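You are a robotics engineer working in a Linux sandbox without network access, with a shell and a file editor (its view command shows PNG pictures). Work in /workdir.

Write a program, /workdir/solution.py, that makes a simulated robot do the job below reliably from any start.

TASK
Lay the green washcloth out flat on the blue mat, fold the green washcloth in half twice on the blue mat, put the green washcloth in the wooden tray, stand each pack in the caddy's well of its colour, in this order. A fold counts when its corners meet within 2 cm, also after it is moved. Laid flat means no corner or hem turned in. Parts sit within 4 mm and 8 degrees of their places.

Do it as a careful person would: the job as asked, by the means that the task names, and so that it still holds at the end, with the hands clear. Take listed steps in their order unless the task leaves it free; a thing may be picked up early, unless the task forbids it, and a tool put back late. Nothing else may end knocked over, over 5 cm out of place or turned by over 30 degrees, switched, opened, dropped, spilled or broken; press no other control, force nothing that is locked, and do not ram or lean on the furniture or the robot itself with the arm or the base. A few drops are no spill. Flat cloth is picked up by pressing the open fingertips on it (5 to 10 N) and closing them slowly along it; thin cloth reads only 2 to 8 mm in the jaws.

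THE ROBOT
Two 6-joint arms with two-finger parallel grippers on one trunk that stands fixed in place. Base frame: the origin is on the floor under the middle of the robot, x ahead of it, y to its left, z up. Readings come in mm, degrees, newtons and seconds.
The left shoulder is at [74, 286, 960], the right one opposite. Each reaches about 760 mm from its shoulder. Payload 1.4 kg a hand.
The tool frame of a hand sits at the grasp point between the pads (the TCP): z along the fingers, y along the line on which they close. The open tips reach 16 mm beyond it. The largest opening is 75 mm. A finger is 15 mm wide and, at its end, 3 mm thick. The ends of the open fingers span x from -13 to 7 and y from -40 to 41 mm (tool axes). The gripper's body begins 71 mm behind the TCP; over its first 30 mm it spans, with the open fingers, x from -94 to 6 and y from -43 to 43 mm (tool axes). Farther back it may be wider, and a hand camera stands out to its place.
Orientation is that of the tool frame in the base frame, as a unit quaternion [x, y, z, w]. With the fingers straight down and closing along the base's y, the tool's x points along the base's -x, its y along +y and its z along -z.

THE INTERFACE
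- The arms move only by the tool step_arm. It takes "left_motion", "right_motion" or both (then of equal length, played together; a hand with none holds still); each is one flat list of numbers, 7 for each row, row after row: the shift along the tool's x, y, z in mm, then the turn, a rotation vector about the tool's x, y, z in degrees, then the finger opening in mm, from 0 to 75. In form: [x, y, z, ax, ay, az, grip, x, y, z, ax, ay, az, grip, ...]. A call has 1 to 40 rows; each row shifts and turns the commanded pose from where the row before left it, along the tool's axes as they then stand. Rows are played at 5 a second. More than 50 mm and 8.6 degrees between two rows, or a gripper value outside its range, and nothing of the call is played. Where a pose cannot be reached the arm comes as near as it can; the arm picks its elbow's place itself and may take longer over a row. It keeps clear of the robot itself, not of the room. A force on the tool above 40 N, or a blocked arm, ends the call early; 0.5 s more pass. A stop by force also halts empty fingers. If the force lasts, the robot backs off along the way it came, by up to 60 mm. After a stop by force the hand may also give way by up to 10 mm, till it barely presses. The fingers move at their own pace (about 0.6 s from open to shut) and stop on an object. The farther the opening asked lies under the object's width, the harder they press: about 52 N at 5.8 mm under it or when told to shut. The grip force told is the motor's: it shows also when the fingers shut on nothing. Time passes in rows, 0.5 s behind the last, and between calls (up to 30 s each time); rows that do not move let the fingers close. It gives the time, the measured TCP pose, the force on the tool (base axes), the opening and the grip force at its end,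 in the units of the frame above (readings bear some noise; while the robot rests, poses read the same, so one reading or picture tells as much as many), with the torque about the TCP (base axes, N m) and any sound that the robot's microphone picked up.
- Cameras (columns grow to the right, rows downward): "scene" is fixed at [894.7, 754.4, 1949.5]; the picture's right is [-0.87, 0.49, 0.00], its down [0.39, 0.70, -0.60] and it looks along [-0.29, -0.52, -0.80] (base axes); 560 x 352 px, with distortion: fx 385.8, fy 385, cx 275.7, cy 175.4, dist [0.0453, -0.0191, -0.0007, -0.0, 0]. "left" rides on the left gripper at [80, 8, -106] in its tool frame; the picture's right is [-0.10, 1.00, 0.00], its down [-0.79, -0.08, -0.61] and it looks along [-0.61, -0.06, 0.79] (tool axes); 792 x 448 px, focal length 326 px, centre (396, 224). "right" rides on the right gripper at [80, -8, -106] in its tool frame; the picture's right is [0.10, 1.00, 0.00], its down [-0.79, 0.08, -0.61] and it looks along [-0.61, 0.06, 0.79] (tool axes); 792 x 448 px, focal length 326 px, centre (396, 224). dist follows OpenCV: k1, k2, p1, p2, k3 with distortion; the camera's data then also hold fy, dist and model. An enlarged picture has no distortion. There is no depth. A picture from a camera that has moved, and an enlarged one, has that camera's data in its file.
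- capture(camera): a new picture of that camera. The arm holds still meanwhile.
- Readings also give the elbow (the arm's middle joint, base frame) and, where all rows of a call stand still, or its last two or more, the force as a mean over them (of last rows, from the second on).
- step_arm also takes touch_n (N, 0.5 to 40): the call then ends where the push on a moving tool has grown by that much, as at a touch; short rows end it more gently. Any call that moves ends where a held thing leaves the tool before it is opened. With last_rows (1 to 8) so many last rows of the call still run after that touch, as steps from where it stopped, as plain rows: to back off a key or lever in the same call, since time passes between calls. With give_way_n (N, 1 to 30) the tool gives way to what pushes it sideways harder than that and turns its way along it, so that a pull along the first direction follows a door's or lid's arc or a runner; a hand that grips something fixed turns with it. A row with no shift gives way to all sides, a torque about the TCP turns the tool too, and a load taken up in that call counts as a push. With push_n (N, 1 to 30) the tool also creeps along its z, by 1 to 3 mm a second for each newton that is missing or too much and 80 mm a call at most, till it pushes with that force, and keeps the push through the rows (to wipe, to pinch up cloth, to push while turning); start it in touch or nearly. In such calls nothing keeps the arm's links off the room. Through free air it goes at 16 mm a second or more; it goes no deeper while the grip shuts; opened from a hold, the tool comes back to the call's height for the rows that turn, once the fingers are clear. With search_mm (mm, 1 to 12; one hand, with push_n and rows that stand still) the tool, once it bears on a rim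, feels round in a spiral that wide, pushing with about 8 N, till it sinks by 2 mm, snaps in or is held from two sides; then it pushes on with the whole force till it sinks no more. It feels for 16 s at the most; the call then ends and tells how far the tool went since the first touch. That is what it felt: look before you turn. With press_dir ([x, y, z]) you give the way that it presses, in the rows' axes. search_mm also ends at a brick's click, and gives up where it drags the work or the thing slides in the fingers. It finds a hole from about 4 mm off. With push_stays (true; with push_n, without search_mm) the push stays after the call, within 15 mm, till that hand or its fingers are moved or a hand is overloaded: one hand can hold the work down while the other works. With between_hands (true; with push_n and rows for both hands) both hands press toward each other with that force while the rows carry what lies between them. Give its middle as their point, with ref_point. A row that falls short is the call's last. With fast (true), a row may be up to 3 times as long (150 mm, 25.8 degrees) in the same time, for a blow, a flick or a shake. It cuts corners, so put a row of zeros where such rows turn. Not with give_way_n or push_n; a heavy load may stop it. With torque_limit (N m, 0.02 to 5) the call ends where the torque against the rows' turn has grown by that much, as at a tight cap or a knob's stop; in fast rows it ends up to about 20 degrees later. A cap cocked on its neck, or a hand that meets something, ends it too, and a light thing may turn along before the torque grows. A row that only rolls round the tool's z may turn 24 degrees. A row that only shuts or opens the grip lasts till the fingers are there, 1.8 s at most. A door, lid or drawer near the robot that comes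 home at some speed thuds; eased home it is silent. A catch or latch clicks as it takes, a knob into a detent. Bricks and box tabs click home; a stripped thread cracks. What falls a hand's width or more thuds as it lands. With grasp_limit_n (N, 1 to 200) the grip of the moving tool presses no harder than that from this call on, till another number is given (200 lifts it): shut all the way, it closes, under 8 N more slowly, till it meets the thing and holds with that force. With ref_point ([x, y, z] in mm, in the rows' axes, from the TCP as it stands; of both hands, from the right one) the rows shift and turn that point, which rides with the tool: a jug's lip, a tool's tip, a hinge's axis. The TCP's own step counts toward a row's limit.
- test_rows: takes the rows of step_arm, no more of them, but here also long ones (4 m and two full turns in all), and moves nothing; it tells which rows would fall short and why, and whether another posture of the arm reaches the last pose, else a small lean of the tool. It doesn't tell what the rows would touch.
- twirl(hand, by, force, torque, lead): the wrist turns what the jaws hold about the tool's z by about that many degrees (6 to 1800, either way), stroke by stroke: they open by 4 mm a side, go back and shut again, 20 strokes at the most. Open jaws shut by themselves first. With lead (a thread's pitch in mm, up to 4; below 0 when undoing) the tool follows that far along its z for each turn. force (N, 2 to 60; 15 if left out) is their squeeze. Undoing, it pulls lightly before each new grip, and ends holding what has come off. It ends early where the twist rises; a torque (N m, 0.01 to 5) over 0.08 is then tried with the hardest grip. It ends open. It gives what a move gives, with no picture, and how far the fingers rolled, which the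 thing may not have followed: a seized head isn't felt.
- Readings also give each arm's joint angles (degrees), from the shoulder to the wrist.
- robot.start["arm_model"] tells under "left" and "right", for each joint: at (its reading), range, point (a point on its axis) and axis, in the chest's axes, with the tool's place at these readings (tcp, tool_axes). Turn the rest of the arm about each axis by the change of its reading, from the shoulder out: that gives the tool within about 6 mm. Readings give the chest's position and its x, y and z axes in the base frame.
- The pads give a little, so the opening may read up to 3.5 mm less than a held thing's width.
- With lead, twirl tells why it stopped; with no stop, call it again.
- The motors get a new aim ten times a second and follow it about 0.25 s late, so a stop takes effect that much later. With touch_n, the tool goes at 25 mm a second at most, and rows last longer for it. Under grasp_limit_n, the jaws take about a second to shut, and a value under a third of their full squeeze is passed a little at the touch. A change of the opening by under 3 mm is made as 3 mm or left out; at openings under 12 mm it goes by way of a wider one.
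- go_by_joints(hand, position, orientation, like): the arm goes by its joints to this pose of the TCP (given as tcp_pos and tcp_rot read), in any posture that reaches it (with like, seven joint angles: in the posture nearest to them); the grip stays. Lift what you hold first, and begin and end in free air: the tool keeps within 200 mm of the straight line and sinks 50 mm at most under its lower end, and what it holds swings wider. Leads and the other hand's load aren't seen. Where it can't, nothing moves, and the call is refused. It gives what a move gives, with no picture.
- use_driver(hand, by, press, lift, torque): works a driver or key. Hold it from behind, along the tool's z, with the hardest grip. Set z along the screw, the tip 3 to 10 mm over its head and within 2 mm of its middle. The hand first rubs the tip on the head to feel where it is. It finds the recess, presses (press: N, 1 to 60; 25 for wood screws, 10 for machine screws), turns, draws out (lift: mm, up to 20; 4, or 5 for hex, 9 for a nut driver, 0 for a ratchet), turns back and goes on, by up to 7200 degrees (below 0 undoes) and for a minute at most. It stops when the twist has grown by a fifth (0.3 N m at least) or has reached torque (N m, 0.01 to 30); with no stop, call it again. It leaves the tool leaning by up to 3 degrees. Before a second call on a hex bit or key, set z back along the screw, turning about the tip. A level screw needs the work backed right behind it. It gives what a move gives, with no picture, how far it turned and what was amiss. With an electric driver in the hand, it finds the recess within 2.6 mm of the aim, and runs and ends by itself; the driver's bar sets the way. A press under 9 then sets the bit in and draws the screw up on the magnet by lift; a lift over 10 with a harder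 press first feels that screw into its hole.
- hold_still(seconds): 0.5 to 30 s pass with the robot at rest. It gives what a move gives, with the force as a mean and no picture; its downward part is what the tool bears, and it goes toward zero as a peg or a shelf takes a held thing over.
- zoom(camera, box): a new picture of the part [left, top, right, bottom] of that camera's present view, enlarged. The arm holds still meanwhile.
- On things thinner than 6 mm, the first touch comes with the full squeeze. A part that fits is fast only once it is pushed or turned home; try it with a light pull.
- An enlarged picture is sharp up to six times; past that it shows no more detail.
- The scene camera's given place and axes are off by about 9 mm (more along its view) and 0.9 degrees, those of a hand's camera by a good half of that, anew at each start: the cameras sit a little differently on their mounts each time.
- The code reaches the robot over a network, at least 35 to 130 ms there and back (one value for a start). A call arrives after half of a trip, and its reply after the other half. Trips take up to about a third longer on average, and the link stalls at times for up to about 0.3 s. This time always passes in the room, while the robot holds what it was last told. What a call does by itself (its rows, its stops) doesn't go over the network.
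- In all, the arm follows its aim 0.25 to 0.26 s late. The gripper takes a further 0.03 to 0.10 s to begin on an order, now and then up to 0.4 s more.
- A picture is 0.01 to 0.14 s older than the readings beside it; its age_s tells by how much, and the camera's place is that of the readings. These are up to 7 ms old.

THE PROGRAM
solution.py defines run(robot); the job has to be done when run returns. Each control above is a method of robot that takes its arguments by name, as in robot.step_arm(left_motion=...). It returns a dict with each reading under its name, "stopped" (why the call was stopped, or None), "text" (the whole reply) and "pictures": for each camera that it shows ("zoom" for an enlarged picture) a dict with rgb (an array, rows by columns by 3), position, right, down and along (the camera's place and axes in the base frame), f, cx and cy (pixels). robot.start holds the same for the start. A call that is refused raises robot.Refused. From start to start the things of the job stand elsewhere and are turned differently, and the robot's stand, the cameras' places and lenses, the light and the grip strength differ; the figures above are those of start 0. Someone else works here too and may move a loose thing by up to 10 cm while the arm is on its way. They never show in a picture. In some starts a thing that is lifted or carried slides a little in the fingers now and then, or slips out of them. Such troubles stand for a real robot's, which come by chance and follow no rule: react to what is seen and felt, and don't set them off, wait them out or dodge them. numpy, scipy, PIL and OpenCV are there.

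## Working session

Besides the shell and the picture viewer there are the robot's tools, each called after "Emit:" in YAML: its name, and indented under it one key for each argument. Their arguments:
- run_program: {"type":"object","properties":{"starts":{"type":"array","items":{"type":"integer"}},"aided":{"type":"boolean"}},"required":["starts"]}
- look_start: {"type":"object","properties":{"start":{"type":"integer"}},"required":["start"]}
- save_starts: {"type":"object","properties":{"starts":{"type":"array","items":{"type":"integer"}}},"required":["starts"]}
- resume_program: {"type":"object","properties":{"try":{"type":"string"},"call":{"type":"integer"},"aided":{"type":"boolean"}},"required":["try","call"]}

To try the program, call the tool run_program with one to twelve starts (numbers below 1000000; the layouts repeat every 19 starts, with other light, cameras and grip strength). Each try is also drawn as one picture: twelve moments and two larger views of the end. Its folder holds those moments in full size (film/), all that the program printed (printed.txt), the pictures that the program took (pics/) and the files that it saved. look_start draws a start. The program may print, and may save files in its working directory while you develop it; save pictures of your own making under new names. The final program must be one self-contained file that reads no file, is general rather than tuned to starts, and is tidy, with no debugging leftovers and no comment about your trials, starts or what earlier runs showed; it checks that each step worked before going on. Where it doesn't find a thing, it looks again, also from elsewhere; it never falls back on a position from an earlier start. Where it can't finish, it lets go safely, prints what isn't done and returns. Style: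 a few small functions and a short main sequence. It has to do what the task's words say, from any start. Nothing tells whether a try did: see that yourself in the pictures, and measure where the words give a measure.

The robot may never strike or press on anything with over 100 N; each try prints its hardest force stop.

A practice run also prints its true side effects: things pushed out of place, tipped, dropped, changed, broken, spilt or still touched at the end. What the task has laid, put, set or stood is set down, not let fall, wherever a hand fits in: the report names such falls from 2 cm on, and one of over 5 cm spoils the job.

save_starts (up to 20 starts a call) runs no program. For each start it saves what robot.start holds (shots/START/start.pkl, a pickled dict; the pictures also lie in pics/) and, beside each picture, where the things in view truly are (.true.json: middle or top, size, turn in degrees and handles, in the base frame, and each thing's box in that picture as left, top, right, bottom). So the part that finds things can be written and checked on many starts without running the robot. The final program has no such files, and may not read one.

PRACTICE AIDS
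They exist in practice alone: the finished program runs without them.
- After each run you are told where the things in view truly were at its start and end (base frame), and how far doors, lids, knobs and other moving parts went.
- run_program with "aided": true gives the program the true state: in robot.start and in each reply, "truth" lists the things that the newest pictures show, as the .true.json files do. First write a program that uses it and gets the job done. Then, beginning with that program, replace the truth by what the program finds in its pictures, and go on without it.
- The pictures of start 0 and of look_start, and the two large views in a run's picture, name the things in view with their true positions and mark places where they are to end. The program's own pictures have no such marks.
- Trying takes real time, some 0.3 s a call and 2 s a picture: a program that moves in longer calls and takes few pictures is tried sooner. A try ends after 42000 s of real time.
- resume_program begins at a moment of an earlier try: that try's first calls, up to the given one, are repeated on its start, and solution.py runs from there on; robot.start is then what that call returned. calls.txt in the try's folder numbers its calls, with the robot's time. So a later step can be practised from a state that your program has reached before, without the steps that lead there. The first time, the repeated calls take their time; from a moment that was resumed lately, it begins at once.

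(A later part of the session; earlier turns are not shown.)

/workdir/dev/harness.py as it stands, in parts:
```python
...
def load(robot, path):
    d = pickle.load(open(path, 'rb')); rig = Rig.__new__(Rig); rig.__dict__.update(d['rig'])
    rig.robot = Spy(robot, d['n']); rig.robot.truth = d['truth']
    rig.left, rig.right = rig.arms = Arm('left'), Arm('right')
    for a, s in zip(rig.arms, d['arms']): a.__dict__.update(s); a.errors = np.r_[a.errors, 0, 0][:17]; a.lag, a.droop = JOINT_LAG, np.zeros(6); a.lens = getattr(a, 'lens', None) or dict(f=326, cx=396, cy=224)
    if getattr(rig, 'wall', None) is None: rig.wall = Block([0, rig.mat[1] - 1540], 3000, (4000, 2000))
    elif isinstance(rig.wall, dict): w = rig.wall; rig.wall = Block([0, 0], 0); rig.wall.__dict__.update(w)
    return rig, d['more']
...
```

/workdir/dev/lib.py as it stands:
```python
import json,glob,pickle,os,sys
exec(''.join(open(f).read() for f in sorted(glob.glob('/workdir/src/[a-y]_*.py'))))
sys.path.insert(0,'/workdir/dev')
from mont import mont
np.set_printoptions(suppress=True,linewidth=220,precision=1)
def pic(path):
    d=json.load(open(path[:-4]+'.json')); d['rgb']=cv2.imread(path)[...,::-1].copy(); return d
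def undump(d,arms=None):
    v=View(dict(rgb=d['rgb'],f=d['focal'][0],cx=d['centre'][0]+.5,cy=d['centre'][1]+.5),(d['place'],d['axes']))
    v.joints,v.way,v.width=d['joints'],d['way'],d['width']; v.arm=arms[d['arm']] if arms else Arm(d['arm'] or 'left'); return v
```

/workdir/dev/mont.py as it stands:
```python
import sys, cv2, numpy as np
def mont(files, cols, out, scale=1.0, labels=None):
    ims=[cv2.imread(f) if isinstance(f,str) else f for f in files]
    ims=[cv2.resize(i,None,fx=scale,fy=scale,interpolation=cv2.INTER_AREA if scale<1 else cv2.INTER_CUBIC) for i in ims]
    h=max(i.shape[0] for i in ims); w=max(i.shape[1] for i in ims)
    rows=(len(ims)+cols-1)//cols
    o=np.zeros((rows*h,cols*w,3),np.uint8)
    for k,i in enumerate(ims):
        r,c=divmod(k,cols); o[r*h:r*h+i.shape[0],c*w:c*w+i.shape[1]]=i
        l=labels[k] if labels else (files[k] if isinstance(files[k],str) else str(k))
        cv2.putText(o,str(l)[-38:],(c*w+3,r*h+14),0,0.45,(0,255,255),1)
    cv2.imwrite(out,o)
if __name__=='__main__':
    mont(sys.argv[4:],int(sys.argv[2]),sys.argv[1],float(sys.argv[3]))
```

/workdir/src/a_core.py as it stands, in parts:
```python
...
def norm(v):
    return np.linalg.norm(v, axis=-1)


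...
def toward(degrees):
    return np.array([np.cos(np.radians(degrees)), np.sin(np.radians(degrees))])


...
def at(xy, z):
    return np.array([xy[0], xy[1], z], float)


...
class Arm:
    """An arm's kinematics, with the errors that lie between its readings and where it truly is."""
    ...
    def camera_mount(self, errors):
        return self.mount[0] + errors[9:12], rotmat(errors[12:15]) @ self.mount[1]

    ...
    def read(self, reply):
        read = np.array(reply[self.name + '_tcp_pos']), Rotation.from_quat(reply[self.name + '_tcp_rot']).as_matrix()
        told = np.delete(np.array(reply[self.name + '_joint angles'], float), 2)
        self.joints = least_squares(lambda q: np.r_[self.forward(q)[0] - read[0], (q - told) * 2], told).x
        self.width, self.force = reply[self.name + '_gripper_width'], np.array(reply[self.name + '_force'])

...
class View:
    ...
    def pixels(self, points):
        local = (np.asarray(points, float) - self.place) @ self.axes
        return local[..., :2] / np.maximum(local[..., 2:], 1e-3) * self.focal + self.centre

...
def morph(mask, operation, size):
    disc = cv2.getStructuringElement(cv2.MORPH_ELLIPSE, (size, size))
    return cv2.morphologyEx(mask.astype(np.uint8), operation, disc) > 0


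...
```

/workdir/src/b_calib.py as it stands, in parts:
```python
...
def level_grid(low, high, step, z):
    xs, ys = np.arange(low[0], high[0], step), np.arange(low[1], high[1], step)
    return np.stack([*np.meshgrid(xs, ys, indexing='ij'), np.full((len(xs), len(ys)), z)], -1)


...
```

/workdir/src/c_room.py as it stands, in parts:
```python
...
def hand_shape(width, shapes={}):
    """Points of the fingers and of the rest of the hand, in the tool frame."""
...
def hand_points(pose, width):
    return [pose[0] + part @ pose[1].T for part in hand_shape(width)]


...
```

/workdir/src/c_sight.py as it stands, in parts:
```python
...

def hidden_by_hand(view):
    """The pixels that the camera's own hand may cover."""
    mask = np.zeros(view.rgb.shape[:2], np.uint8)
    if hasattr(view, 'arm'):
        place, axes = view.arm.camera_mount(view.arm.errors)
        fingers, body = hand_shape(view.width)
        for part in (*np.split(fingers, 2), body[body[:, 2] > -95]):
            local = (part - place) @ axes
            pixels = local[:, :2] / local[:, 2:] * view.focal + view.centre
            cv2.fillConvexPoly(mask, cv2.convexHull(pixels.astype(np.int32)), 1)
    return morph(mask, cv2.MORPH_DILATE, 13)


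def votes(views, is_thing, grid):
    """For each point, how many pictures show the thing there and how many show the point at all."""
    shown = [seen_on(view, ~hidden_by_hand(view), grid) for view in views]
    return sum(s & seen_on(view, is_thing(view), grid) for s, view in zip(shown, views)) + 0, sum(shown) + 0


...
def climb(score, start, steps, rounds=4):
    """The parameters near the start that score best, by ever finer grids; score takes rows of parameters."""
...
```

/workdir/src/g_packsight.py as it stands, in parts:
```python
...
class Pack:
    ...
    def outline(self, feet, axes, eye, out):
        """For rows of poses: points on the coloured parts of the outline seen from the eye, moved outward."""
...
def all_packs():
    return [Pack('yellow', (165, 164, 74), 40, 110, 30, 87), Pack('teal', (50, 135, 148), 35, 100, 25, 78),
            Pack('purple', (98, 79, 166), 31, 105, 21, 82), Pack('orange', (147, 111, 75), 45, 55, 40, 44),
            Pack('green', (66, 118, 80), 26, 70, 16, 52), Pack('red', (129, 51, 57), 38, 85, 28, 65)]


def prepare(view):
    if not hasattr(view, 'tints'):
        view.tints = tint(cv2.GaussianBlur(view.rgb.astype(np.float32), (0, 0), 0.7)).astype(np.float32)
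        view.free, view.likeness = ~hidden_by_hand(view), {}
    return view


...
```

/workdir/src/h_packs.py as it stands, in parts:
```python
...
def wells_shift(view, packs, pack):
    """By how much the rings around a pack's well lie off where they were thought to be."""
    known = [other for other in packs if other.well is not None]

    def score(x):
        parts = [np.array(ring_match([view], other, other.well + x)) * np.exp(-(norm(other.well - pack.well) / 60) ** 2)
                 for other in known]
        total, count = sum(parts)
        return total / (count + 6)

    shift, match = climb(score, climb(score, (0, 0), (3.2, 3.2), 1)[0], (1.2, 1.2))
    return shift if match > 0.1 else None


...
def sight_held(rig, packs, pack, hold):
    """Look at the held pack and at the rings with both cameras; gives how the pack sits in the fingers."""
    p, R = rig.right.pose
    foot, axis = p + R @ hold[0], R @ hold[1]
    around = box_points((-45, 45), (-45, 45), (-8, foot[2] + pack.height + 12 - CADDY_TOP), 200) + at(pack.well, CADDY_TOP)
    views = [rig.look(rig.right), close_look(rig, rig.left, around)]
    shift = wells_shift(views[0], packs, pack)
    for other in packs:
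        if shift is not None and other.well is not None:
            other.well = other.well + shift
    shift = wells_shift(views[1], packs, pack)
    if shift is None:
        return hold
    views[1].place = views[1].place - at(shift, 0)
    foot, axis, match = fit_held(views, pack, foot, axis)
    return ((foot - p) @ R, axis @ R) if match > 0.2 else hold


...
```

Emit:
run_program:
  starts: [9,12,1,6]
  aided: true

```text
start 9: the program ran to its end; ended at 404 s after 258 calls; force stops 0; side effects: none; picture: runs/022_start9/film.png
truly, at the start (base frame, mm): green washcloth middle [489.0, 192.0, 754.0], its own corners [[566.0, 170.0, 747.0], [550.0, 104.0, 743.0], [408.0, 71.0, 743.0], [411.0, 319.0, 744.0]], 52% lying open; blue mat top [578.0, -150.0, 741.0], turned -90.0 degrees; towel basket top [755.0, 177.0, 745.0], turned -114.0 degrees; baby shampoo bottle middle [409.0, -637.0, 795.0], turned 147.0 degrees; hair rinse bottle middle [527.0, -533.0, 790.0], turned -137.0 degrees; curl spray can middle [450.0, -504.0, 792.0], turned -86.0 degrees; hair butter jar middle [479.0, -626.0, 767.0], turned -103.0 degrees; scalp oil bottle middle [505.0, -476.0, 775.0], turned 17.0 degrees; hair foam bottle middle [430.0, -416.0, 782.0], turned 100.0 degrees
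truly, at the end (base frame, mm): green washcloth middle [489.0, 192.0, 754.0], its own corners [[566.0, 170.0, 747.0], [550.0, 104.0, 743.0], [408.0, 71.0, 743.0], [411.0, 319.0, 744.0]], 52% lying open; blue mat top [578.0, -150.0, 741.0], turned -90.0 degrees; towel basket top [755.0, 177.0, 745.0], turned -114.0 degrees; baby shampoo bottle middle [678.0, -397.0, 800.0], turned -148.0 degrees; hair rinse bottle middle [677.0, -459.0, 795.0], turned -125.0 degrees; curl spray can middle [677.0, -523.0, 797.0], turned -93.0 degrees; hair butter jar middle [609.0, -396.0, 772.0], turned -59.0 degrees; scalp oil bottle middle [547.0, -472.0, 768.0], turned 38.0 degrees; hair foam bottle middle [610.0, -524.0, 787.0], turned 96.0 degrees; white hair wash caddy middle [638.0, -460.0, 755.0], turned -90.0 degrees; yellow toddler t-shirt middle [597.0, 491.0, 760.0], its own corners (two of the hem, then the upper outer ends) [[552.0, 513.0, 741.0], [584.0, 509.0, 742.0], [535.0, 522.0, 743.0], [627.0, 438.0, 741.0]], the middle of its top edge [604.0, 561.0, 742.0], 28% lying open
EXC

start 12: the program ran to its end; ended at 772 s after 552 calls; force stops 0; side effects: none; picture: runs/022_start12/film.png
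truly, at the start (base frame, mm): green washcloth middle [384.0, 308.0, 757.0], its own corners [[472.0, 336.0, 752.0], [465.0, 249.0, 743.0], [446.0, 216.0, 756.0], [267.0, 372.0, 749.0]], 40% lying open; blue mat top [478.0, -50.0, 741.0], turned -90.0 degrees; towel basket top [685.0, 274.0, 745.0], turned -113.0 degrees; baby shampoo bottle middle [338.0, -337.0, 795.0], turned -120.0 degrees; hair rinse bottle middle [298.0, -413.0, 790.0], turned 119.0 degrees; curl spray can middle [398.0, -412.0, 792.0], turned -117.0 degrees; hair butter jar middle [367.0, -525.0, 767.0], turned 151.0 degrees; scalp oil bottle middle [333.0, -276.0, 775.0], turned 106.0 degrees; hair foam bottle middle [527.0, -518.0, 782.0], turned 109.0 degrees; white hair wash caddy middle [538.0, -360.0, 755.0], turned -90.0 degrees
truly, at the end (base frame, mm): green washcloth middle [384.0, 308.0, 757.0], its own corners [[472.0, 336.0, 752.0], [465.0, 249.0, 743.0], [446.0, 216.0, 756.0], [267.0, 372.0, 749.0]], 40% lying open; blue mat top [478.0, -50.0, 741.0], turned -90.0 degrees; towel basket top [685.0, 274.0, 745.0], turned -113.0 degrees; baby shampoo bottle middle [578.0, -296.0, 800.0], turned -112.0 degrees; hair rinse bottle middle [578.0, -360.0, 795.0], turned 137.0 degrees; curl spray can middle [579.0, -424.0, 797.0], turned -111.0 degrees; hair butter jar middle [509.0, -298.0, 772.0], turned -173.0 degrees; scalp oil bottle middle [511.0, -361.0, 780.0], turned 94.0 degrees; hair foam bottle middle [509.0, -424.0, 787.0], turned 88.0 degrees; white hair wash caddy middle [538.0, -360.0, 755.0], turned -90.0 degrees; yellow toddler t-shirt middle [497.0, 592.0, 760.0], its own corners (two of the hem, then the upper outer ends) [[452.0, 613.0, 741.0], [484.0, 609.0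, 742.0], [435.0, 622.0, 743.0], [527.0, 538.0, 741.0]], the middle of its top edge [504.0, 661.0, 742.0], 28% lying open
EXC

start 1: the program ran to its end; ended at 350 s after 233 calls; force stops 0; side effects: none; picture: runs/022_start1/film.png
truly, at the start (base frame, mm): green washcloth middle [315.0, 285.0, 755.0], its own corners [[396.0, 279.0, 746.0], [376.0, 213.0, 746.0], [237.0, 152.0, 743.0], [226.0, 402.0, 743.0]], 51% lying open; blue mat top [428.0, -50.0, 741.0], turned -90.0 degrees; towel basket top [619.0, 265.0, 745.0], turned -101.0 degrees; baby shampoo bottle middle [342.0, -408.0, 795.0], turned 54.0 degrees; hair rinse bottle middle [486.0, -530.0, 790.0], turned -167.0 degrees; curl spray can middle [360.0, -256.0, 792.0], turned 46.0 degrees; hair butter jar middle [401.0, -521.0, 767.0], turned -141.0 degrees; scalp oil bottle middle [380.0, -339.0, 775.0], turned 165.0 degrees; hair foam bottle middle [241.0, -537.0, 782.0], turned -132.0 degrees; white hair wash caddy middle [488.0, -360.0, 755.0], turned -90.0 degrees; wooden tray middle [619.0, 265.0, 760.0], turned -101.0 degrees
truly, at the end (base frame, mm): green washcloth middle [315.0, 285.0, 755.0], its own corners [[396.0, 279.0, 746.0], [376.0, 213.0, 746.0], [237.0, 152.0, 743.0], [226.0, 402.0, 743.0]], 51% lying open; blue mat top [428.0, -50.0, 741.0], turned -90.0 degrees; towel basket top [619.0, 265.0, 745.0], turned -101.0 degrees; baby shampoo bottle middle [527.0, -296.0, 800.0], turned 74.0 degrees; hair rinse bottle middle [528.0, -359.0, 795.0], turned -147.0 degrees; curl spray can middle [528.0, -424.0, 797.0], turned 23.0 degrees; hair butter jar middle [459.0, -295.0, 772.0], turned -109.0 degrees; scalp oil bottle middle [459.0, -359.0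, 780.0], turned 163.0 degrees; hair foam bottle middle [460.0, -423.0, 787.0], turned -64.0 degrees; white hair wash caddy middle [488.0, -360.0, 755.0], turned -90.0 degrees; yellow toddler t-shirt middle [447.0, 592.0, 760.0], its own corners (two of the hem, then the upper outer ends) [[402.0, 613.0, 741.0], [434.0, 609.0, 742.0], [385.0, 622.0, 743.0], [477.0, 538.0, 741.0]], the middle of its top edge [454.0, 661.0, 742.0], 28% lying open; wooden tray middle [619.0, 265.0, 760.0], turned -101.0 degrees
done

start 6: the program ran to its end; ended at 429 s after 274 calls; force stops 0; side effects: none; picture: runs/022_start6/film.png
truly, at the start (base frame, mm): green washcloth middle [443.0, 364.0, 758.0], its own corners [[514.0, 386.0, 766.0], [520.0, 307.0, 743.0], [511.0, 275.0, 747.0], [333.0, 421.0, 763.0]], 36% lying open; blue mat top [528.0, 0.0, 741.0], turned -90.0 degrees; towel basket top [672.0, 320.0, 745.0], turned -95.0 degrees; baby shampoo bottle middle [361.0, -239.0, 795.0], turned -172.0 degrees; hair rinse bottle middle [416.0, -341.0, 790.0], turned 156.0 degrees; curl spray can middle [398.0, -420.0, 792.0], turned 79.0 degrees; hair butter jar middle [459.0, -262.0, 767.0], turned -33.0 degrees; scalp oil bottle middle [352.0, -480.0, 775.0], turned -24.0 degrees; hair foam bottle middle [563.0, -464.0, 782.0], turned -120.0 degrees; white hair wash caddy middle [588.0, -310.0, 755.0], turned -90.0 degrees
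truly, at the end (base frame, mm): green washcloth middle [443.0, 364.0, 758.0], its own corners [[514.0, 386.0, 766.0], [520.0, 307.0, 743.0], [511.0, 275.0, 747.0], [333.0, 421.0, 763.0]], 36% lying open; blue mat top [528.0, 0.0, 741.0], turned -90.0 degrees; towel basket top [672.0, 320.0, 745.0], turned -95.0 degrees; baby shampoo bottle middle [628.0, -247.0, 800.0], turned 162.0 degrees; hair rinse bottle middle [628.0, -309.0, 795.0], turned 162.0 degrees; curl spray can middle [627.0, -373.0, 797.0], turned 88.0 degrees; hair butter jar middle [376.0, -275.0, 767.0], turned -33.0 degrees; scalp oil bottle middle [560.0, -311.0, 780.0], turned 68.0 degrees; hair foam bottle middle [560.0, -373.0, 787.0], turned -125.0 degrees; white hair wash caddy middle [588.0, -310.0, 755.0], turned -90.0 degrees; yellow toddler t-shirt middle [547.0, 641.0, 760.0], its own corners (two of the hem, then the upper outer ends) [[502.0, 663.0, 741.0], [534.0, 659.0, 742.0], [485.0, 672.0, 743.0], [577.0, 588.0, 741.0]], the middle of its top edge [554.0, 711.0, 742.0], 28% lying open
EXC
```

```bash
cd /workdir; for s in 9 12 6; do echo == $s; grep -v '^  #' runs/022_start$s/log.txt | grep -v '^fit_held\|^wells_shift\|^HELD\|^  wells\|^CHECK' | sed 's/((yellow teal purple orange green red))*//' | cut -c1-250 | head -48; done
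```

```text
== 9
MAT [ 565.7 -148.7    0.7] wall -535.9999999999999
STOCK [('yellow', '[405.9, -637.2, 740.0]', ''), ('teal', '[521.8, -531.2, 740.0]', ''), ('purple', '[445.5, -504.4, 740.0]', ''), ('orange', '[475.9, -624.7, 740.0]', ''), ('green', '[499.4, -475.5, 740.0]', ''), ('red', '[423.4, -417.0, 740.0]', ''
next_move  -> (purple 49.00 ([445.5, -504.4, 814.0] R(-28,56)) ([674.9, -523.8, 819.0] R(-35,56)))
grasp_pack (purple 49.00 ([445.5, -504.4, 814.0] R(-28,56))) -> ([61.4, 0.0, 41.2] [-0.83, -0.0, -0.56])
into_well  purple ([61.4, 0.0, 41.2] [-0.83, -0.0, -0.56]) R(-35,56)) -> True
next_move  -> (teal 53.00 ([521.8, -531.2, 810.0] R(-27,49)) ([669.5, -456.4, 815.0] R(-14,49)))
grasp_pack (teal 53.00 ([521.8, -531.2, 810.0] R(-27,49))) -> ([51.6, -0.0, 45.2] [-0.75, -0.0, -0.66])
into_well  teal ([51.6, -0.0, 45.2] [-0.75, -0.0, -0.66]) R(-14,49)) -> True
next_move  -> (yellow 58.00 ([405.9, -637.2, 819.0] R(-74,49)) ([667.4, -391.7, 824.0] R(-9,49)))
grasp_pack (yellow 58.00 ([405.9, -637.2, 819.0] R(-74,49))) -> ([56.8, 0.0, 51.6] [-0.75, -0.0, -0.66])
into_well  yellow ([56.8, 0.0, 51.6] [-0.75, -0.0, -0.66]) R(-9,49)) -> True
next_move  -> (red 56.00 ([423.4, -417.0, 797.0] R(-18,35)) ([603.7, -521.4, 802.0] R(-22,35)))
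grasp_pack (red 56.00 ([423.4, -417.0, 797.0] R(-18,35))) -> ([31.2, 0.0, 46.7] [-0.57, -0.0, -0.82])
into_well  red ([31.2, 0.0, 46.7] [-0.57, -0.0, -0.82]) R(-22,35)) -> True
next_move  -> (green 44.00 ([499.4, -475.5, 788.0] R(-22,28)) ([603.3, -458.1, 793.0] R(-16,28)))
grasp_pack (green 44.00 ([499.4, -475.5, 788.0] R(-22,28))) -> ([23.1, -0.0, 43.5] [-0.47, -0.0, -0.88])
STOCK [('yellow', '[670.0, -394.5, 745.0]', ''), ('teal', '[669.1, -455.9, 745.0]', ''), ('purple', '[668.7, -519.6, 745.0]', ''), ('orange', '[475.5, -625.0, 740.0]', ''), ('green', '[505.1, -439.4, 783.0]', '[0.9, -0.44, 0.0]'), ('red', '[602.9, -5
next_move  -> (orange 63.00 ([475.5, -625.0, 788.0] R(-53,56)) ([603.9, -395.6, 793.0] R(-10,56)))
grasp_pack (orange 63.00 ([475.5, -625.0, 788.0] R(-53,56))) -> ([39.0, -0.0, 26.0] [-0.83, 0.0, -0.56])
into_well  orange ([39.0, -0.0, 26.0] [-0.83, 0.0, -0.56]) R(-10,56)) -> True
next_move  -> (green 42.00 ([542.7, -458.1, 791.0] R(-26,16)) ([465.7, -218.7, 762.0] R(-79,16)))
grasp_pack (green 42.00 ([542.7, -458.1, 791.0] R(-26,16))) -> None
STOCK [('yellow', '[670.5, -394.9, 745.0]', ''), ('teal', '[669.5, -456.3, 745.0]', ''), ('purple', '[670.0, -519.7, 745.0]', ''), ('orange', '[602.2, -394.5, 745.0]', ''), ('green', '[503.8, -446.5, 783.0]', '[0.94, -0.35, 0.0]'), ('red', '[603.8, -
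next_move  -> (green 42.00 ([543.2, -461.1, 791.0] R(-20,24)) ([465.7, -218.7, 762.0] R(-79,24)))
grasp_pack (green 42.00 ([543.2, -461.1, 791.0] R(-20,24))) -> None
STOCK [('yellow', '[670.4, -394.2, 745.0]', ''), ('teal', '[669.5, -456.0, 745.0]', ''), ('purple', '[669.9, -519.1, 745.0]', ''), ('orange', '[602.3, -394.0, 745.0]', ''), ('green', '[505.8, -439.6, 783.0]', '[0.9, -0.44, 0.0]'), ('red', '[603.8, -5
Traceback (most recent call last):
  File "solution.py", line 1366, in run
    stand_packs(rig); rig.swing({rig.right:parked(rig.right)}); print('done')
    ~~~~~~~~~~~^^^^^
  File "solution.py", line 1260, in stand_packs
    take_stock(rig, packs)
    ~~~~~~~~~~^^^^^^^^^^^^
  File "solution.py", line 1349, in take_stock
    if rig.stocks>3: raise GiveUp('enough')
                     ^^^^^^^^^^^^^^^^^^^^^^
<run_path>.GiveUp: enough

== 12
MAT [478.4 -49.4   0. ] wall -527.9999999999999
STOCK [('yellow', '[341.5, -336.1, 740.0]', ''), ('teal', '[300.4, -412.0, 740.0]', ''), ('purple', '[400.0, -410.8, 740.0]', ''), ('orange', '[370.3, -523.9, 740.0]', ''), ('green', '[335.3, -276.0, 740.0]', ''), ('red', '[528.6, -516.2, 740.0]', ''
next_move  -> (purple 49.00 ([400.0, -410.8, 814.0] R(-18,21)) ([582.3, -424.8, 819.0] R(-13,21)))
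grasp_pack (purple 49.00 ([400.0, -410.8, 814.0] R(-18,21))) -> ([26.3, -0.0, 68.8] [-0.36, 0.0, -0.93])
into_well  purple ([26.3, -0.0, 68.8] [-0.36, 0.0, -0.93]) R(-13,21)) -> False
STOCK [('yellow', '[341.7, -336.6, 740.0]', ''), ('teal', '[300.4, -412.8, 740.0]', ''), ('purple', '[398.5, -408.7, 740.0]', ''), ('orange', '[370.9, -523.8, 740.0]', ''), ('green', '[335.3, -276.8, 740.0]', ''), ('red', '[529.0, -516.6, 740.0]', ''
next_move  -> (purple 49.00 ([398.5, -408.7, 814.0] R(-18,21)) ([582.4, -424.8, 819.0] R(-13,21)))
grasp_pack (purple 49.00 ([398.5, -408.7, 814.0] R(-18,21))) -> ([25.7, -0.0, 67.8] [-0.35, 0.0, -0.94])
into_well  purple ([25.7, -0.0, 67.8] [-0.35, 0.0, -0.94]) R(-13,21)) -> False
STOCK [('yellow', '[341.3, -336.2, 740.0]', ''), ('teal', '[300.6, -412.5, 740.0]', ''), ('purple', '[397.6, -404.3, 740.0]', ''), ('orange', '[370.7, -522.5, 740.0]', ''), ('green', '[335.1, -276.5, 740.0]', ''), ('red', '[528.6, -515.4, 740.0]', ''
next_move  -> (purple 49.00 ([397.6, -404.3, 814.0] R(-17,21)) ([582.8, -424.6, 819.0] R(-13,21)))
grasp_pack (purple 49.00 ([397.6, -404.3, 814.0] R(-17,21))) -> ([25.6, -0.0, 69.1] [-0.36, -0.0, -0.93])
into_well  purple ([25.6, -0.0, 69.1] [-0.36, -0.0, -0.93]) R(-13,21)) -> True
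next_move  -> (teal 53.00 ([300.6, -412.5, 810.0] R(-25,21)) ([581.1, -360.8, 815.0] R(-7,21)))
grasp_pack (teal 53.00 ([300.6, -412.5, 810.0] R(-25,21))) -> ([23.8, -0.0, 64.6] [-0.36, -0.0, -0.93])
into_well  teal ([23.8, -0.0, 64.6] [-0.36, -0.0, -0.93]) R(-7,21)) -> True
next_move  -> (yellow 58.00 ([341.3, -336.2, 819.0] R(-7,21)) ([579.7, -296.6, 824.0] R(0,21)))
grasp_pack (yellow 58.00 ([341.3, -336.2, 819.0] R(-7,21))) -> ([27.7, -0.0, 73.7] [-0.36, -0.0, -0.93])
into_well  yellow ([27.7, -0.0, 73.7] [-0.36, -0.0, -0.93]) R(0,21)) -> True
next_move  -> (red 56.00 ([528.6, -515.4, 797.0] R(5,14)) ([513.5, -423.7, 802.0] R(-15,14)))
grasp_pack (red 56.00 ([528.6, -515.4, 797.0] R(5,14))) -> ([13.8, -0.0, 54.6] [-0.24, 0.0, -0.97])
into_well  red ([13.8, -0.0, 54.6] [-0.24, 0.0, -0.97]) R(-15,14)) -> True
next_move  -> (green 44.00 ([335.1, -276.5, 788.0] R(5,7)) ([513.1, -360.8, 793.0] R(-8,7)))
grasp_pack (green 44.00 ([335.1, -276.5, 788.0] R(5,7))) -> ([4.5, -0.0, 48.0] [-0.12, 0.0, -0.99])
into_well  green ([4.5, -0.0, 48.0] [-0.12, 0.0, -0.99]) R(-8,7)) -> True
next_move  -> (orange 63.00 ([370.7, -522.5, 788.0] R(-36,56)) ([512.2, -295.0, 793.0] R(1,56)))
grasp_pack (orange 63.00 ([370.7, -522.5, 788.0] R(-36,56))) -> ([39.0, -0.0, 27.7] [-0.83, -0.0, -0.56])
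into_well  orange ([39.0, -0.0, 27.7] [-0.83, -0.0, -0.56]) R(1,56)) -> True
next_move  -> None
STOCK [('yellow', '[579.0, -294.6, 745.0]', ''), ('teal', '[578.7, -358.0, 745.0]', ''), ('purple', '[579.7, -421.4, 745.0]', ''), ('orange', '[513.1, -293.6, 745.0]', ''), ('green', '[512.5, -358.8, 745.0]', ''), ('red', '[510.5, -422.4, 745.0]', ''
Traceback (most recent call last):
  File "solution.py", line 1366, in run
    stand_packs(rig); rig.swing({rig.right:parked(rig.right)}); print('done')
    ~~~~~~~~~~~^^^^^
  File "solution.py", line 1260, in stand_packs
    take_stock(rig, packs)
    ~~~~~~~~~~^^^^^^^^^^^^
  File "solution.py", line 1349, in take_stock
    if rig.stocks>3: raise GiveUp('enough')
                     ^^^^^^^^^^^^^^^^^^^^^^
<run_path>.GiveUp: enough

== 6
MAT [524.6  -1.7  -0.1] wall -532.0000000000001
STOCK [('yellow', '[360.2, -238.3, 740.0]', ''), ('teal', '[415.0, -342.3, 740.0]', ''), ('purple', '[398.2, -420.1, 740.0]', ''), ('orange', '[458.1, -263.9, 740.0]', ''), ('green', '[350.9, -484.0, 740.0]', ''), ('red', '[561.3, -463.7, 740.0]', ''
next_move  -> (purple 49.00 ([398.2, -420.1, 814.0] R(-20,35)) ([628.3, -376.0, 819.0] R(-8,35)))
grasp_pack (purple 49.00 ([398.2, -420.1, 814.0] R(-20,35))) -> ([42.3, -0.0, 62.1] [-0.57, 0.0, -0.82])
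STOCK [('yellow', '[360.0, -238.5, 740.0]', ''), ('teal', '[414.8, -342.5, 740.0]', ''), ('purple', '[394.9, -416.9, 740.0]', ''), ('orange', '[457.5, -263.9, 740.0]', ''), ('green', '[350.8, -484.9, 740.0]', ''), ('red', '[560.7, -463.6, 740.0]', ''
next_move  -> (purple 49.00 ([394.9, -416.9, 814.0] R(-19,35)) ([628.1, -376.7, 819.0] R(-8,35)))
grasp_pack (purple 49.00 ([394.9, -416.9, 814.0] R(-19,35))) -> ([41.6, 0.0, 61.2] [-0.57, -0.0, -0.82])
into_well  purple ([41.6, 0.0, 61.2] [-0.57, -0.0, -0.82]) R(-8,35)) -> True
next_move  -> (teal 53.00 ([414.8, -342.5, 810.0] R(-7,28)) ([623.3, -311.4, 815.0] R(-1,28)))
grasp_pack (teal 53.00 ([414.8, -342.5, 810.0] R(-7,28))) -> ([34.2, -0.0, 61.6] [-0.47, 0.0, -0.88])
into_well  teal ([34.2, -0.0, 61.6] [-0.47, 0.0, -0.88]) R(-1,28)) -> True
next_move  -> (yellow 58.00 ([360.0, -238.5, 819.0] R(12,35)) ([624.0, -247.1, 824.0] R(-10,35)))
grasp_pack (yellow 58.00 ([360.0, -238.5, 819.0] R(12,35))) -> ([45.8, 0.0, 64.3] [-0.57, 0.0, -0.82])
STOCK [('yellow', '[352.8, -238.7, 740.0]', ''), ('teal', '[623.9, -308.4, 745.0]', ''), ('purple', '[622.6, -372.7, 745.0]', ''), ('orange', '[458.6, -263.7, 740.0]', ''), ('green', '[350.9, -484.3, 740.0]', ''), ('red', '[561.1, -462.8, 740.0]', ''
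next_move  -> (yellow 58.00 ([352.8, -238.7, 819.0] R(12,35)) ([627.2, -247.4, 824.0] R(-10,35)))
grasp_pack (yellow 58.00 ([352.8, -238.7, 819.0] R(12,35))) -> ([43.8, 0.0, 64.7] [-0.57, -0.0, -0.82])
into_well  yellow ([43.8, 0.0, 64.7] [-0.57, -0.0, -0.82]) R(-10,35)) -> True
next_move  -> (red 56.00 ([561.1, -462.8, 797.0] R(-3,21)) ([557.4, -375.0, 802.0] R(-9,21)))
grasp_pack (red 56.00 ([561.1, -462.8, 797.0] R(-3,21))) -> ([22.8, 0.0, 52.3] [-0.36, -0.0, -0.93])
into_well  red ([22.8, 0.0, 52.3] [-0.36, -0.0, -0.93]) R(-9,21)) -> True
next_move  -> (green 44.00 ([350.9, -484.3, 788.0] R(-92,42)) ([557.1, -312.0, 793.0] R(-1,42)))
grasp_pack (green 44.00 ([350.9, -484.3, 788.0] R(-92,42))) -> ([32.8, -0.0, 36.0] [-0.67, 0.0, -0.74])
into_well  green ([32.8, -0.0, 36.0] [-0.67, 0.0, -0.74]) R(-1,42)) -> True
next_move  -> (orange 63.00 ([458.6, -263.7, 788.0] R(5,21)) ([555.9, -248.1, 793.0] R(6,21)))
grasp_pack (orange 63.00 ([458.6, -263.7, 788.0] R(5,21))) -> None
STOCK [('yellow', '[625.5, -248.7, 745.0]', ''), ('teal', '[623.4, -308.4, 745.0]', ''), ('purple', '[622.6, -373.8, 745.0]', ''), ('orange', '[373.5, -275.6, 740.0]', ''), ('green', '[557.9, -312.0, 745.0]', ''), ('red', '[558.1, -373.0, 745.0]', ''
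Traceback (most recent call last):
  File "solution.py", line 1366, in run
    stand_packs(rig); rig.swing({rig.right:parked(rig.right)}); print('done')
    ~~~~~~~~~~~^^^^^
  File "solution.py", line 1260, in stand_packs
    take_stock(rig, packs)
    ~~~~~~~~~~^^^^^^^^^^^^
  File "solution.py", line 1349, in take_stock
    if rig.stocks>3: raise GiveUp('enough')
                     ^^^^^^^^^^^^^^^^^^^^^^
<run_path>.GiveUp: enough
```

```bash
cd /workdir && grep -A7 -m1 'grasp_pack (green' runs/022_start9/log.txt | cut -c1-260; grep -B4 -m1 'grasp_pack (green' runs/022_start9/log.txt | cut -c1-200; echo; grep -B2 -A4 -m1 'grasp_pack (purple' runs/022_start6/log.txt | cut -c1-260;  grep -B2 -A4 -m1 'grasp_pack (yellow' runs/022_start6/log.txt | cut -c1-260; echo; grep 'HELD purple\|into_well.*purple (' runs/022_start12/log.txt | cut -c1-150 | head -32
```

```text
grasp_pack (green 44.00 ([499.4, -475.5, 788.0] R(-22,28))) -> ([23.1, -0.0, 43.5] [-0.47, -0.0, -0.88])
  #191 t=271.0 rt=1.4 step_arm 8  r:[503.3, -476.1, 875.6] F[-1.1, 0.2, -0.5] w0.0 stopped in row 5 (right hand): the held thing left the tool; the commanded pose is now the measured one
  #192 t=272.8 rt=0.9 step_arm 5 {'grasp_limit_n': 200} r:[504.4, -475.7, 876.1] F[0.7, 0.2, 1.1] w35.0
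  #193 t=273.9 rt=0.7 step_arm 3  r:[502.8, -474.9, 911.7] F[0.2, -0.5, -0.1] w35.0
  #194 t=278.1 rt=2.1 step_arm 18  l:[308.0, 384.7, 1000.6] F[-0.3, -0.7, -0.8] w0.0
  #195 t=278.9 rt=0.4 go_by_joints  {'hand': 'right', 'position': [503.98006002695837, -475.60437760999434, 921.4337910305402], 'orientation': [0.21194624185584987, 0.9390691547308972, -0.05253520596453503, 0.26545802931997287]}
  #196 t=282.3 rt=1.7 step_arm 14  r:[326.3, -555.2, 1000.3] F[-1.3, 0.3, -0.6] w0.0
  #197 t=282.3 rt=0.5 capture  {'camera': 'right'}
  #187 t=264.6 rt=0.7 step_arm 3  r:[500.7, -476.7, 786.6] F[1.1, 0.5, 0.2] w43.9
  #188 t=266.0 rt=0.8 step_arm 4  r:[505.3, -477.8, 791.9] F[0.3, -0.5, -0.2] w43.9
  #189 t=267.4 rt=0.8 step_arm 4  r:[502.6, -476.4, 792.1] F[0.3, -0.1, -0.5] w43.9
  #190 t=269.3 rt=1.4 step_arm 5 {'grasp_limit_n': 36.0} r:[503.7, -476.6, 792.6] F[0.9, -0.1, -0.1] w24.8
grasp_pack (green 44.00 ([499.4, -475.5, 788.0] R(-22,28))) -> ([23.1, -0.0, 43.5] [-0.47, -0.0, -0.88])

  #50 t=85.1 rt=0.8 step_arm 4  r:[401.7, -422.2, 813.6] F[0.5, 0.7, -1.4] w48.6
  #51 t=87.3 rt=1.7 step_arm 5 {'grasp_limit_n': 36.0} r:[401.7, -422.2, 813.7] F[-0.2, 0.1, 0.2] w29.6
grasp_pack (purple 49.00 ([398.2, -420.1, 814.0] R(-20,35))) -> ([42.3, -0.0, 62.1] [-0.57, 0.0, -0.82])
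  #52 t=89.0 rt=1.4 step_arm 8  r:[401.8, -421.9, 880.4] F[1.0, -0.5, -0.1] w0.0 stopped in row 4 (right hand): the held thing left the tool; the commanded pose is now the measured one
  #53 t=90.8 rt=1.1 step_arm 5 {'grasp_limit_n': 200} r:[401.5, -421.9, 880.0] F[-0.3, 0.3, -0.4] w39.9
  #54 t=92.0 rt=0.7 step_arm 3  r:[402.3, -421.0, 909.4] F[-0.4, 0.4, -1.0] w39.9
  #55 t=96.2 rt=2.5 step_arm 18  l:[303.6, 387.2, 1000.4] F[0.6, -0.5, 1.2] w0.0
  #142 t=224.1 rt=0.8 step_arm 4  r:[364.4, -236.3, 815.5] F[0.1, -0.1, -0.2] w58.5
  #143 t=226.2 rt=1.7 step_arm 5 {'grasp_limit_n': 36.0} r:[365.2, -236.1, 816.0] F[0.0, 0.4, 0.3] w37.6
grasp_pack (yellow 58.00 ([360.0, -238.5, 819.0] R(12,35))) -> ([45.8, 0.0, 64.3] [-0.57, 0.0, -0.82])
  #144 t=228.2 rt=1.6 step_arm 8  r:[364.4, -234.7, 883.7] F[-0.9, -0.3, -1.3] w0.4 stopped in row 4 (right hand): the held thing left the tool; the commanded pose is now the measured one
  #145 t=230.0 rt=0.9 step_arm 5 {'grasp_limit_n': 200} r:[363.9, -234.7, 883.3] F[-0.2, 1.4, -0.5] w49.0
  #146 t=231.2 rt=0.8 step_arm 3  r:[363.4, -235.1, 912.0] F[0.2, -0.1, 0.1] w49.0
  #147 t=235.3 rt=2.4 step_arm 18  l:[302.2, 383.8, 999.7] F[1.3, 0.1, 0.4] w0.0

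HELD purple foot-well [ 4.1  0.3 24. ] mid-well [-2.  -0.7 23.7] TRUE mid [ 4.   0.  24.5] tilt 6.8 0 caddy [538.0, -360.0] -90.0
HELD purple foot-well [-7.4 -1.4  3.4] mid-well [-11.2  -0.9   3.2] TRUE mid [1.  0.  4.5] tilt 4.2 7 caddy [538.0, -360.0] -90.0
HELD purple foot-well [4.9 0.3 2.6] mid-well [-1.6  3.2  2.1] TRUE mid [11.   1.   1.5] tilt 7.9 5 caddy [538.0, -360.0] -90.0
HELD purple foot-well [11.3 -2.8  5.6] mid-well [ 2.7 -0.8  4.8] TRUE mid [14.  -2.   5.5] tilt 9.7 3 caddy [538.0, -360.0] -90.0
HELD purple foot-well [11.5 -2.2  7.3] mid-well [ 4.9 -0.5  6.8] TRUE mid [15.  -2.   7.5] tilt 7.4 3 caddy [538.0, -360.0] -90.0
HELD purple foot-well [ 6.8 -0.3  1.2] mid-well [ 0.  -0.7  0.7] TRUE mid [11.  -1.   0.5] tilt 7.5 4 caddy [538.0, -360.0] -90.0
HELD purple foot-well [ 4.1 -1.7  1.2] mid-well [0.6 1.  1. ] TRUE mid [9.  0.  1.5] tilt 4.8 5 caddy [538.0, -360.0] -90.0
HELD purple foot-well [ 7.4 -1.6  8.9] mid-well [ 0.2 -1.8  8.4] TRUE mid [11.  -2.   9.5] tilt 7.8 3 caddy [538.0, -360.0] -90.0
HELD purple foot-well [ 8.6 -1.2  5.1] mid-well [-1.9  0.9  4. ] TRUE mid [12.   0.   5.5] tilt 11.7 5 caddy [538.0, -360.0] -90.0
HELD purple foot-well [13.7 -3.1  5.4] mid-well [ 3.3 -0.3  4.3] TRUE mid [17.  -1.   5.5] tilt 11.8 4 caddy [538.0, -360.0] -90.0
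HELD purple foot-well [ 9.1 -3.3  1.6] mid-well [-0.8 -1.1  0.7] TRUE mid [13.  -2.   0.5] tilt 11.1 4 caddy [538.0, -360.0] -90.0
HELD purple foot-well [ 5.5 -0.4  2.5] mid-well [-0.6  0.4  2.2] TRUE mid [11.   0.   0.5] tilt 6.7 5 caddy [538.0, -360.0] -90.0
HELD purple foot-well [ 6.6 -3.5  3.2] mid-well [-0.6  0.4  2.6] TRUE mid [12.  -1.   2.5] tilt 8.9 5 caddy [538.0, -360.0] -90.0
HELD purple foot-well [10.3  0.1  3.7] mid-well [-0.5  0.8  2.6] TRUE mid [13.   0.   2.5] tilt 11.9 3 caddy [538.0, -360.0] -90.0
HELD purple foot-well [8.8 0.4 2.5] mid-well [-1.6  2.9  1.4] TRUE mid [13.   2.   0.5] tilt 11.8 4 caddy [538.0, -360.0] -90.0
HELD purple foot-well [12.5 -1.3  3.2] mid-well [0.7 3.1 1.7] TRUE mid [16.   1.   1.5] tilt 13.8 4 caddy [538.0, -360.0] -90.0
HELD purple foot-well [12.8 -5.8  2.7] mid-well [ 0.2 -2.7  1.1] TRUE mid [15.  -6.   1.5] tilt 14.3 2 caddy [538.0, -360.0] -90.0
HELD purple foot-well [13.5 -4.8  0.9] mid-well [ 4.9 -4.7  0.2] TRUE mid [16.  -5.   0.5] tilt 9.4 2 caddy [538.0, -360.0] -90.0
HELD purple foot-well [10.2 -2.7  7.3] mid-well [ 2.2 -1.   6.6] TRUE mid [13.  -1.   6.5] tilt 9.0 4 caddy [538.0, -360.0] -90.0
HELD purple foot-well [11.7 -2.6  6.7] mid-well [ 3.7 -0.7  6.1] TRUE mid [14.   0.   7.5] tilt 9.0 4 caddy [538.0, -360.0] -90.0
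HELD purple foot-well [14.7 -1.4 14.6] mid-well [ 6.2  0.6 13.8] TRUE mid [16.   0.  13.5] tilt 9.6 3 caddy [538.0, -360.0] -90.0
HELD purple foot-well [ 8.6 -1.1  3.5] mid-well [-2.9  0.6  2.2] TRUE mid [11.   0.   2.5] tilt 12.8 4 caddy [538.0, -360.0] -90.0
HELD purple foot-well [ 8.5 -4.7  1.8] mid-well [ 0.8 -2.   1.2] TRUE mid [12.  -2.   1.5] tilt 8.9 5 caddy [538.0, -360.0] -90.0
HELD purple foot-well [ 8.1 -2.5  5.2] mid-well [ 0.2 -0.9  4.5] TRUE mid [11.  -1.   4.5] tilt 8.8 4 caddy [538.0, -360.0] -90.0
HELD purple foot-well [ 3.  -2.4  4.8] mid-well [-4.   0.7  4.3] TRUE mid [ 7.  -1.   5.5] tilt 8.3 5 caddy [538.0, -360.0] -90.0
into_well ((yellow teal purple orange green red) purple ([26.3, -0.0, 68.8] [-0.36, 0.0, -0.93]) R(-13,21)) -> False
HELD purple foot-well [ 1.6  0.4 23.3] mid-well [-2.1 -0.7 23.1] TRUE mid [ 2.   0.  24.5] tilt 4.2 0 caddy [538.0, -360.0] -90.0
HELD purple foot-well [-0.1 -1.9  7.2] mid-well [-2.3 -0.2  7.1] TRUE mid [ 3.  -1.   7.5] tilt 3.0 5 caddy [538.0, -360.0] -90.0
HELD purple foot-well [-6.8  2.6 -0.1] mid-well [-11.3   2.5  -0.2] TRUE mid [ 0.   0.  -1.5] tilt 4.9 7 caddy [538.0, -360.0] -90.0
HELD purple foot-well [ 8.6 -3.2  6.7] mid-well [ 1.5 -2.2  6.3] TRUE mid [13.  -3.   5.5] tilt 7.8 4 caddy [538.0, -360.0] -90.0
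HELD purple foot-well [6.  0.3 5.9] mid-well [-0.9  3.2  5.4] TRUE mid [12.   1.   5.5] tilt 8.2 5 caddy [538.0, -360.0] -90.0
HELD purple foot-well [ 9.3 -2.7  4.6] mid-well [-0.6 -2.1  3.7] TRUE mid [13.  -3.   3.5] tilt 10.9 4 caddy [538.0, -360.0] -90.0
```

```bash
cd /workdir && cat > /tmp/t.py <<'E'
exec(open('dev/lib.py').read())
D=pickle.load(open('runs/022_start12/held.pkl','rb'))
ims=[]
for k in (0,3):
    d=D[k]; arms={n:Arm(n) for n in ('left','right')}
    for n in arms: arms[n].errors=d['errors'][n]
    P=[q for q in all_packs() if q.name==d['pack']][0]; p,R=d['pose']; foot,axis=p+R@d['hold'][0],R@d['hold'][1]
    for v in d['views']:
        v=undump(v,arms); im=v.rgb[...,::-1].copy()
        for q in v.pixels(P.outline(foot[None],axis[None],v.place,0)[0]): cv2.circle(im,tuple(int(x) for x in q),2,(0,0,255),-1)
        for q in all_packs():
            ring=np.c_[d['wells'][q.name]+toward(np.arange(0,360,20)).T*(q.radius+3.1),np.full(18,770)]
            for x in v.pixels(ring): cv2.circle(im,tuple(int(y) for y in x),1,(0,0,0),-1)
        ims.append(cv2.resize(im,(792,448))); print(v.place)
cv2.imwrite('/tmp/o.png',np.vstack([np.hstack(ims[:2]),np.hstack(ims[2:])]))
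E
python3 /tmp/t.py; grep 'wells_shift\|fit_held' runs/022_start12/log.txt | head -12 | sed 's/((yellow teal purple orange green red))*//' | cut -c1-200
```

```text
[ 470.3 -408.1  938.9]
[480.9  68.9 982.9]
[ 493.1 -408.   931.7]
[480.6  68.9 982.6]
wells_shift  purple) -> [-2.2, 0.4]
wells_shift  purple) -> [-2.9, 3.8]
fit_held (purple [582.1, -424.7, 792.9] [0.0, -0.0, 1.0]) -> ([584.2, -424.1, 794.0] [-0.12, -0.02, 0.99] 0.45)
wells_shift  purple) -> [9.0, 0.9]
wells_shift  purple) -> [-10.9, 1.2]
fit_held (purple [581.4, -424.1, 777.5] [-0.0, 0.0, 1.0]) -> ([581.6, -424.9, 773.4] [-0.07, 0.01, 1.0] 0.32)
wells_shift  purple) -> [0.75, -0.9]
wells_shift  purple) -> [-10.9, 2.0]
fit_held (purple [594.1, -424.8, 771.3] [-0.11, 0.02, 0.99]) -> ([594.7, -424.1, 772.6] [-0.12, 0.06, 0.99] 0.34)
wells_shift  purple) -> [1.2, 0.15]
wells_shift  purple) -> [-10.9, 0.8]
fit_held (purple [600.7, -426.3, 778.8] [-0.15, 0.03, 0.99]) -> ([602.3, -427.0, 775.6] [-0.16, 0.04, 0.99] 0.36)
```

View /tmp/o.png

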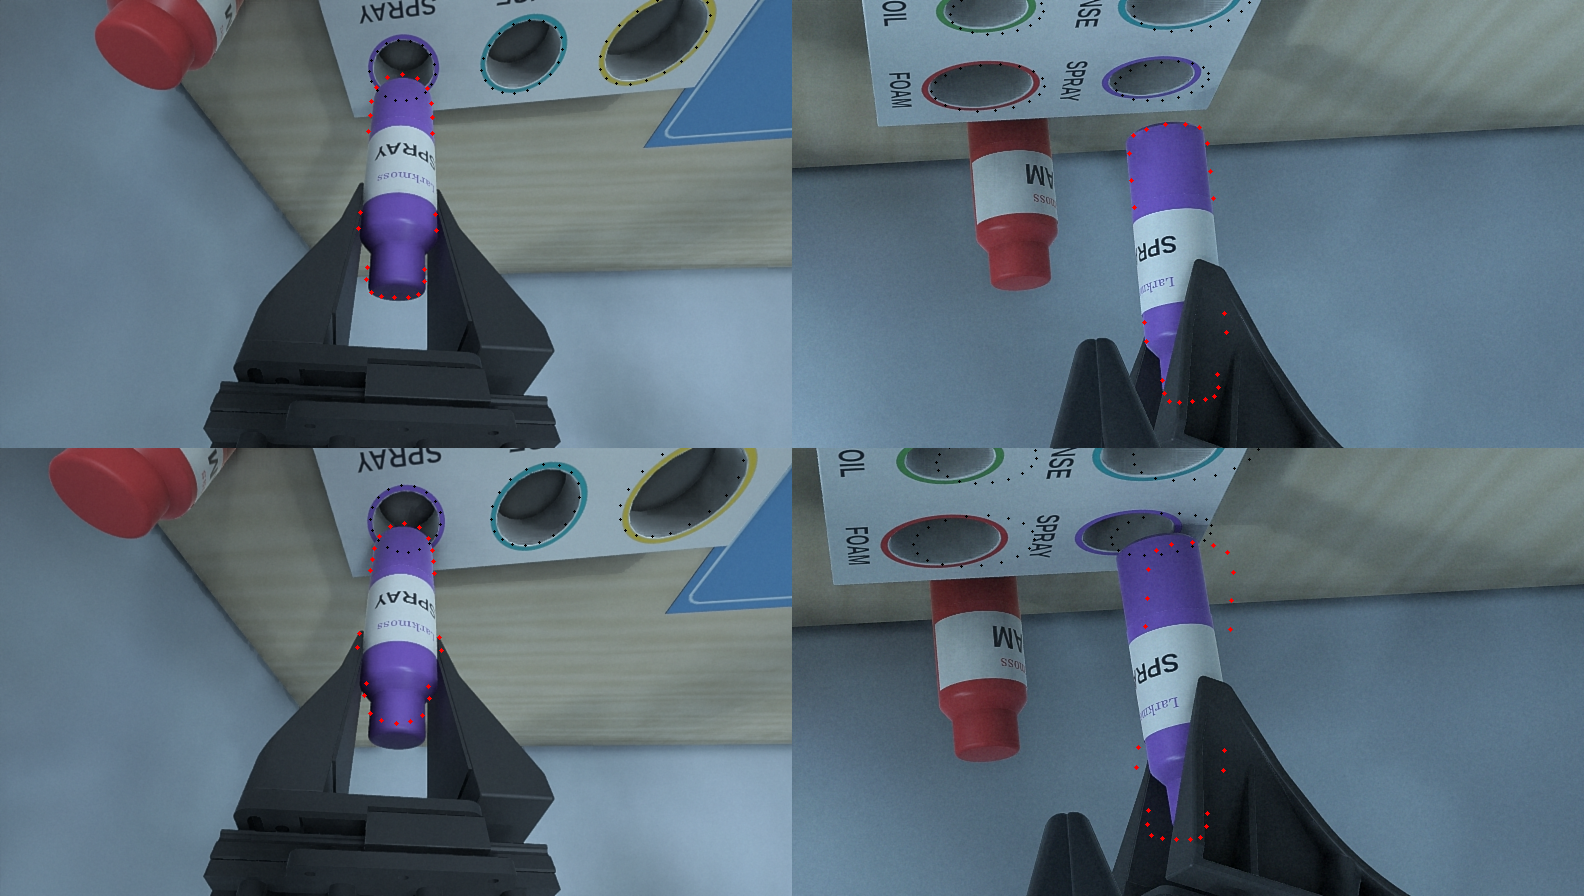

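```bash
cd /workdir && python3 - <<'E'
p='src/c_sight.py'; s=open(p).read()
old=s[s.index("def hidden_by_hand"):s.index("def votes")]
new='''def covered_by(view, parts, margin):
    """The pixels within the hulls of sets of points."""
    mask = np.zeros(view.rgb.shape[:2], np.uint8)
    for part in parts:
        cv2.fillConvexPoly(mask, cv2.convexHull(np.clip(view.pixels(part), -9000, 9000).astype(np.int32)), 1)
    return morph(mask, cv2.MORPH_DILATE, 2 * margin + 1)


def hidden_by_hand(view):
    """The pixels that the camera's own hand may cover."""
    if not hasattr(view, 'arm'):
        return np.zeros(view.rgb.shape[:2], bool)
    place, axes = view.arm.camera_mount(view.arm.errors)
    fingers, body = hand_shape(view.width)
    parts = (*np.split(fingers, 2), body[body[:, 2] > -95])
    return covered_by(view, [view.place + (part - place) @ axes @ view.axes.T for part in parts], 6)


'''
s=s.replace(old,new); open(p,'w').write(s)
p='src/h_packs.py'; s=open(p).read()
s=s.replace("""    shift, match = climb(score, climb(score, (0, 0), (3.2, 3.2), 1)[0], (1.2, 1.2))
""","""    tries = level_grid((-21, -21), (22, 22), 3.0, 0)[..., :2].reshape(-1, 2)
    shift, match = climb(score, tries[(score(tries) - norm(tries) / 600).argmax()], (1.2, 1.2))
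""")
s=s.replace("""    views[1].place = views[1].place - at(shift, 0)
""","""    views[1].place = views[1].place - at(shift, 0)
    fingers = np.split(hand_points((p, R), rig.right.width)[0], 2)
    prepare(views[1]).free &= ~covered_by(views[1], fingers, int(3 * views[1].focal[0] / norm(p - views[1].place)))
""").replace("    prepare(views[1]).free &=","    views[1].free &=")
open(p,'w').write(s)
E
cat > dev/t_held.py <<'E'
exec(open('dev/lib.py').read())
import time
class FakeArm: pass
out=[]
for f in sorted(glob.glob('runs/02[1-9]_*/held.pkl')):
    D=pickle.load(open(f,'rb')); E=[]
    if len(D)>40: D=D[:8]+D[26:30]+D[-24:]
    for d in D:
        arms={n:Arm(n) for n in ('left','right')}
        for n in arms: arms[n].errors=d['errors'][n]
        packs=all_packs()
        for q in packs: q.well=d['wells'][q.name].copy()
        P=[q for q in packs if q.name==d['pack']][0]
        V=[undump(v,arms) for v in d['views']]
        rig=FakeArm(); rig.right=FakeArm(); rig.right.pose=d['pose']; rig.right.width=V[0].width; rig.left=None; rig.look=lambda a:V[0]
        close_look=lambda *a:V[1]
        h=sight_held(rig,packs,P,d['hold']); p,R=d['pose']; ft=p+R@h[0]; a=R@h[1]
        E.append([*(ft+a*P.height/2-at(P.well,770+P.height/2)-d['true']),np.degrees(np.arccos(a[2]))-d['tilt']])
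    E=np.array(E); print(f[5:17],len(E),'mean',E.mean(0),'sd',E.std(0),'max',np.abs(E).max(0))
E
time python3 dev/t_held.py
```

```text
021_start0/h 30 mean [-0.6  0.6 -1.7  0.7] sd [0.9 0.9 1.2 1.6] max [2.9 2.7 5.6 6.3]
021_start3/h 38 mean [-0.4  0.4 -0.5  0.4] sd [0.9 0.9 1.  1.4] max [2.1 2.1 3.9 4.9]
022_start1/h 18 mean [-0.4 -0.3 -1.2  0.7] sd [0.7 1.3 1.  1.2] max [2.3 3.5 3.8 3.5]
022_start12/ 36 mean [-2.9  0.8 -0.5 -0.1] sd [2.1 0.6 0.7 2. ] max [10.1  2.2  1.7  7. ]
022_start6/h 19 mean [-0.5  0.1 -1.6  0.2] sd [0.5 1.  1.6 1.7] max [1.2 3.1 7.9 4.5]
022_start9/h 19 mean [ 0.4  0.2 -1.6  0.5] sd [0.9 0.8 1.4 1.7] max [2.2 2.2 7.  5.4]
real	0m33.695s
user	0m33.669s
sys	0m0.420s
```

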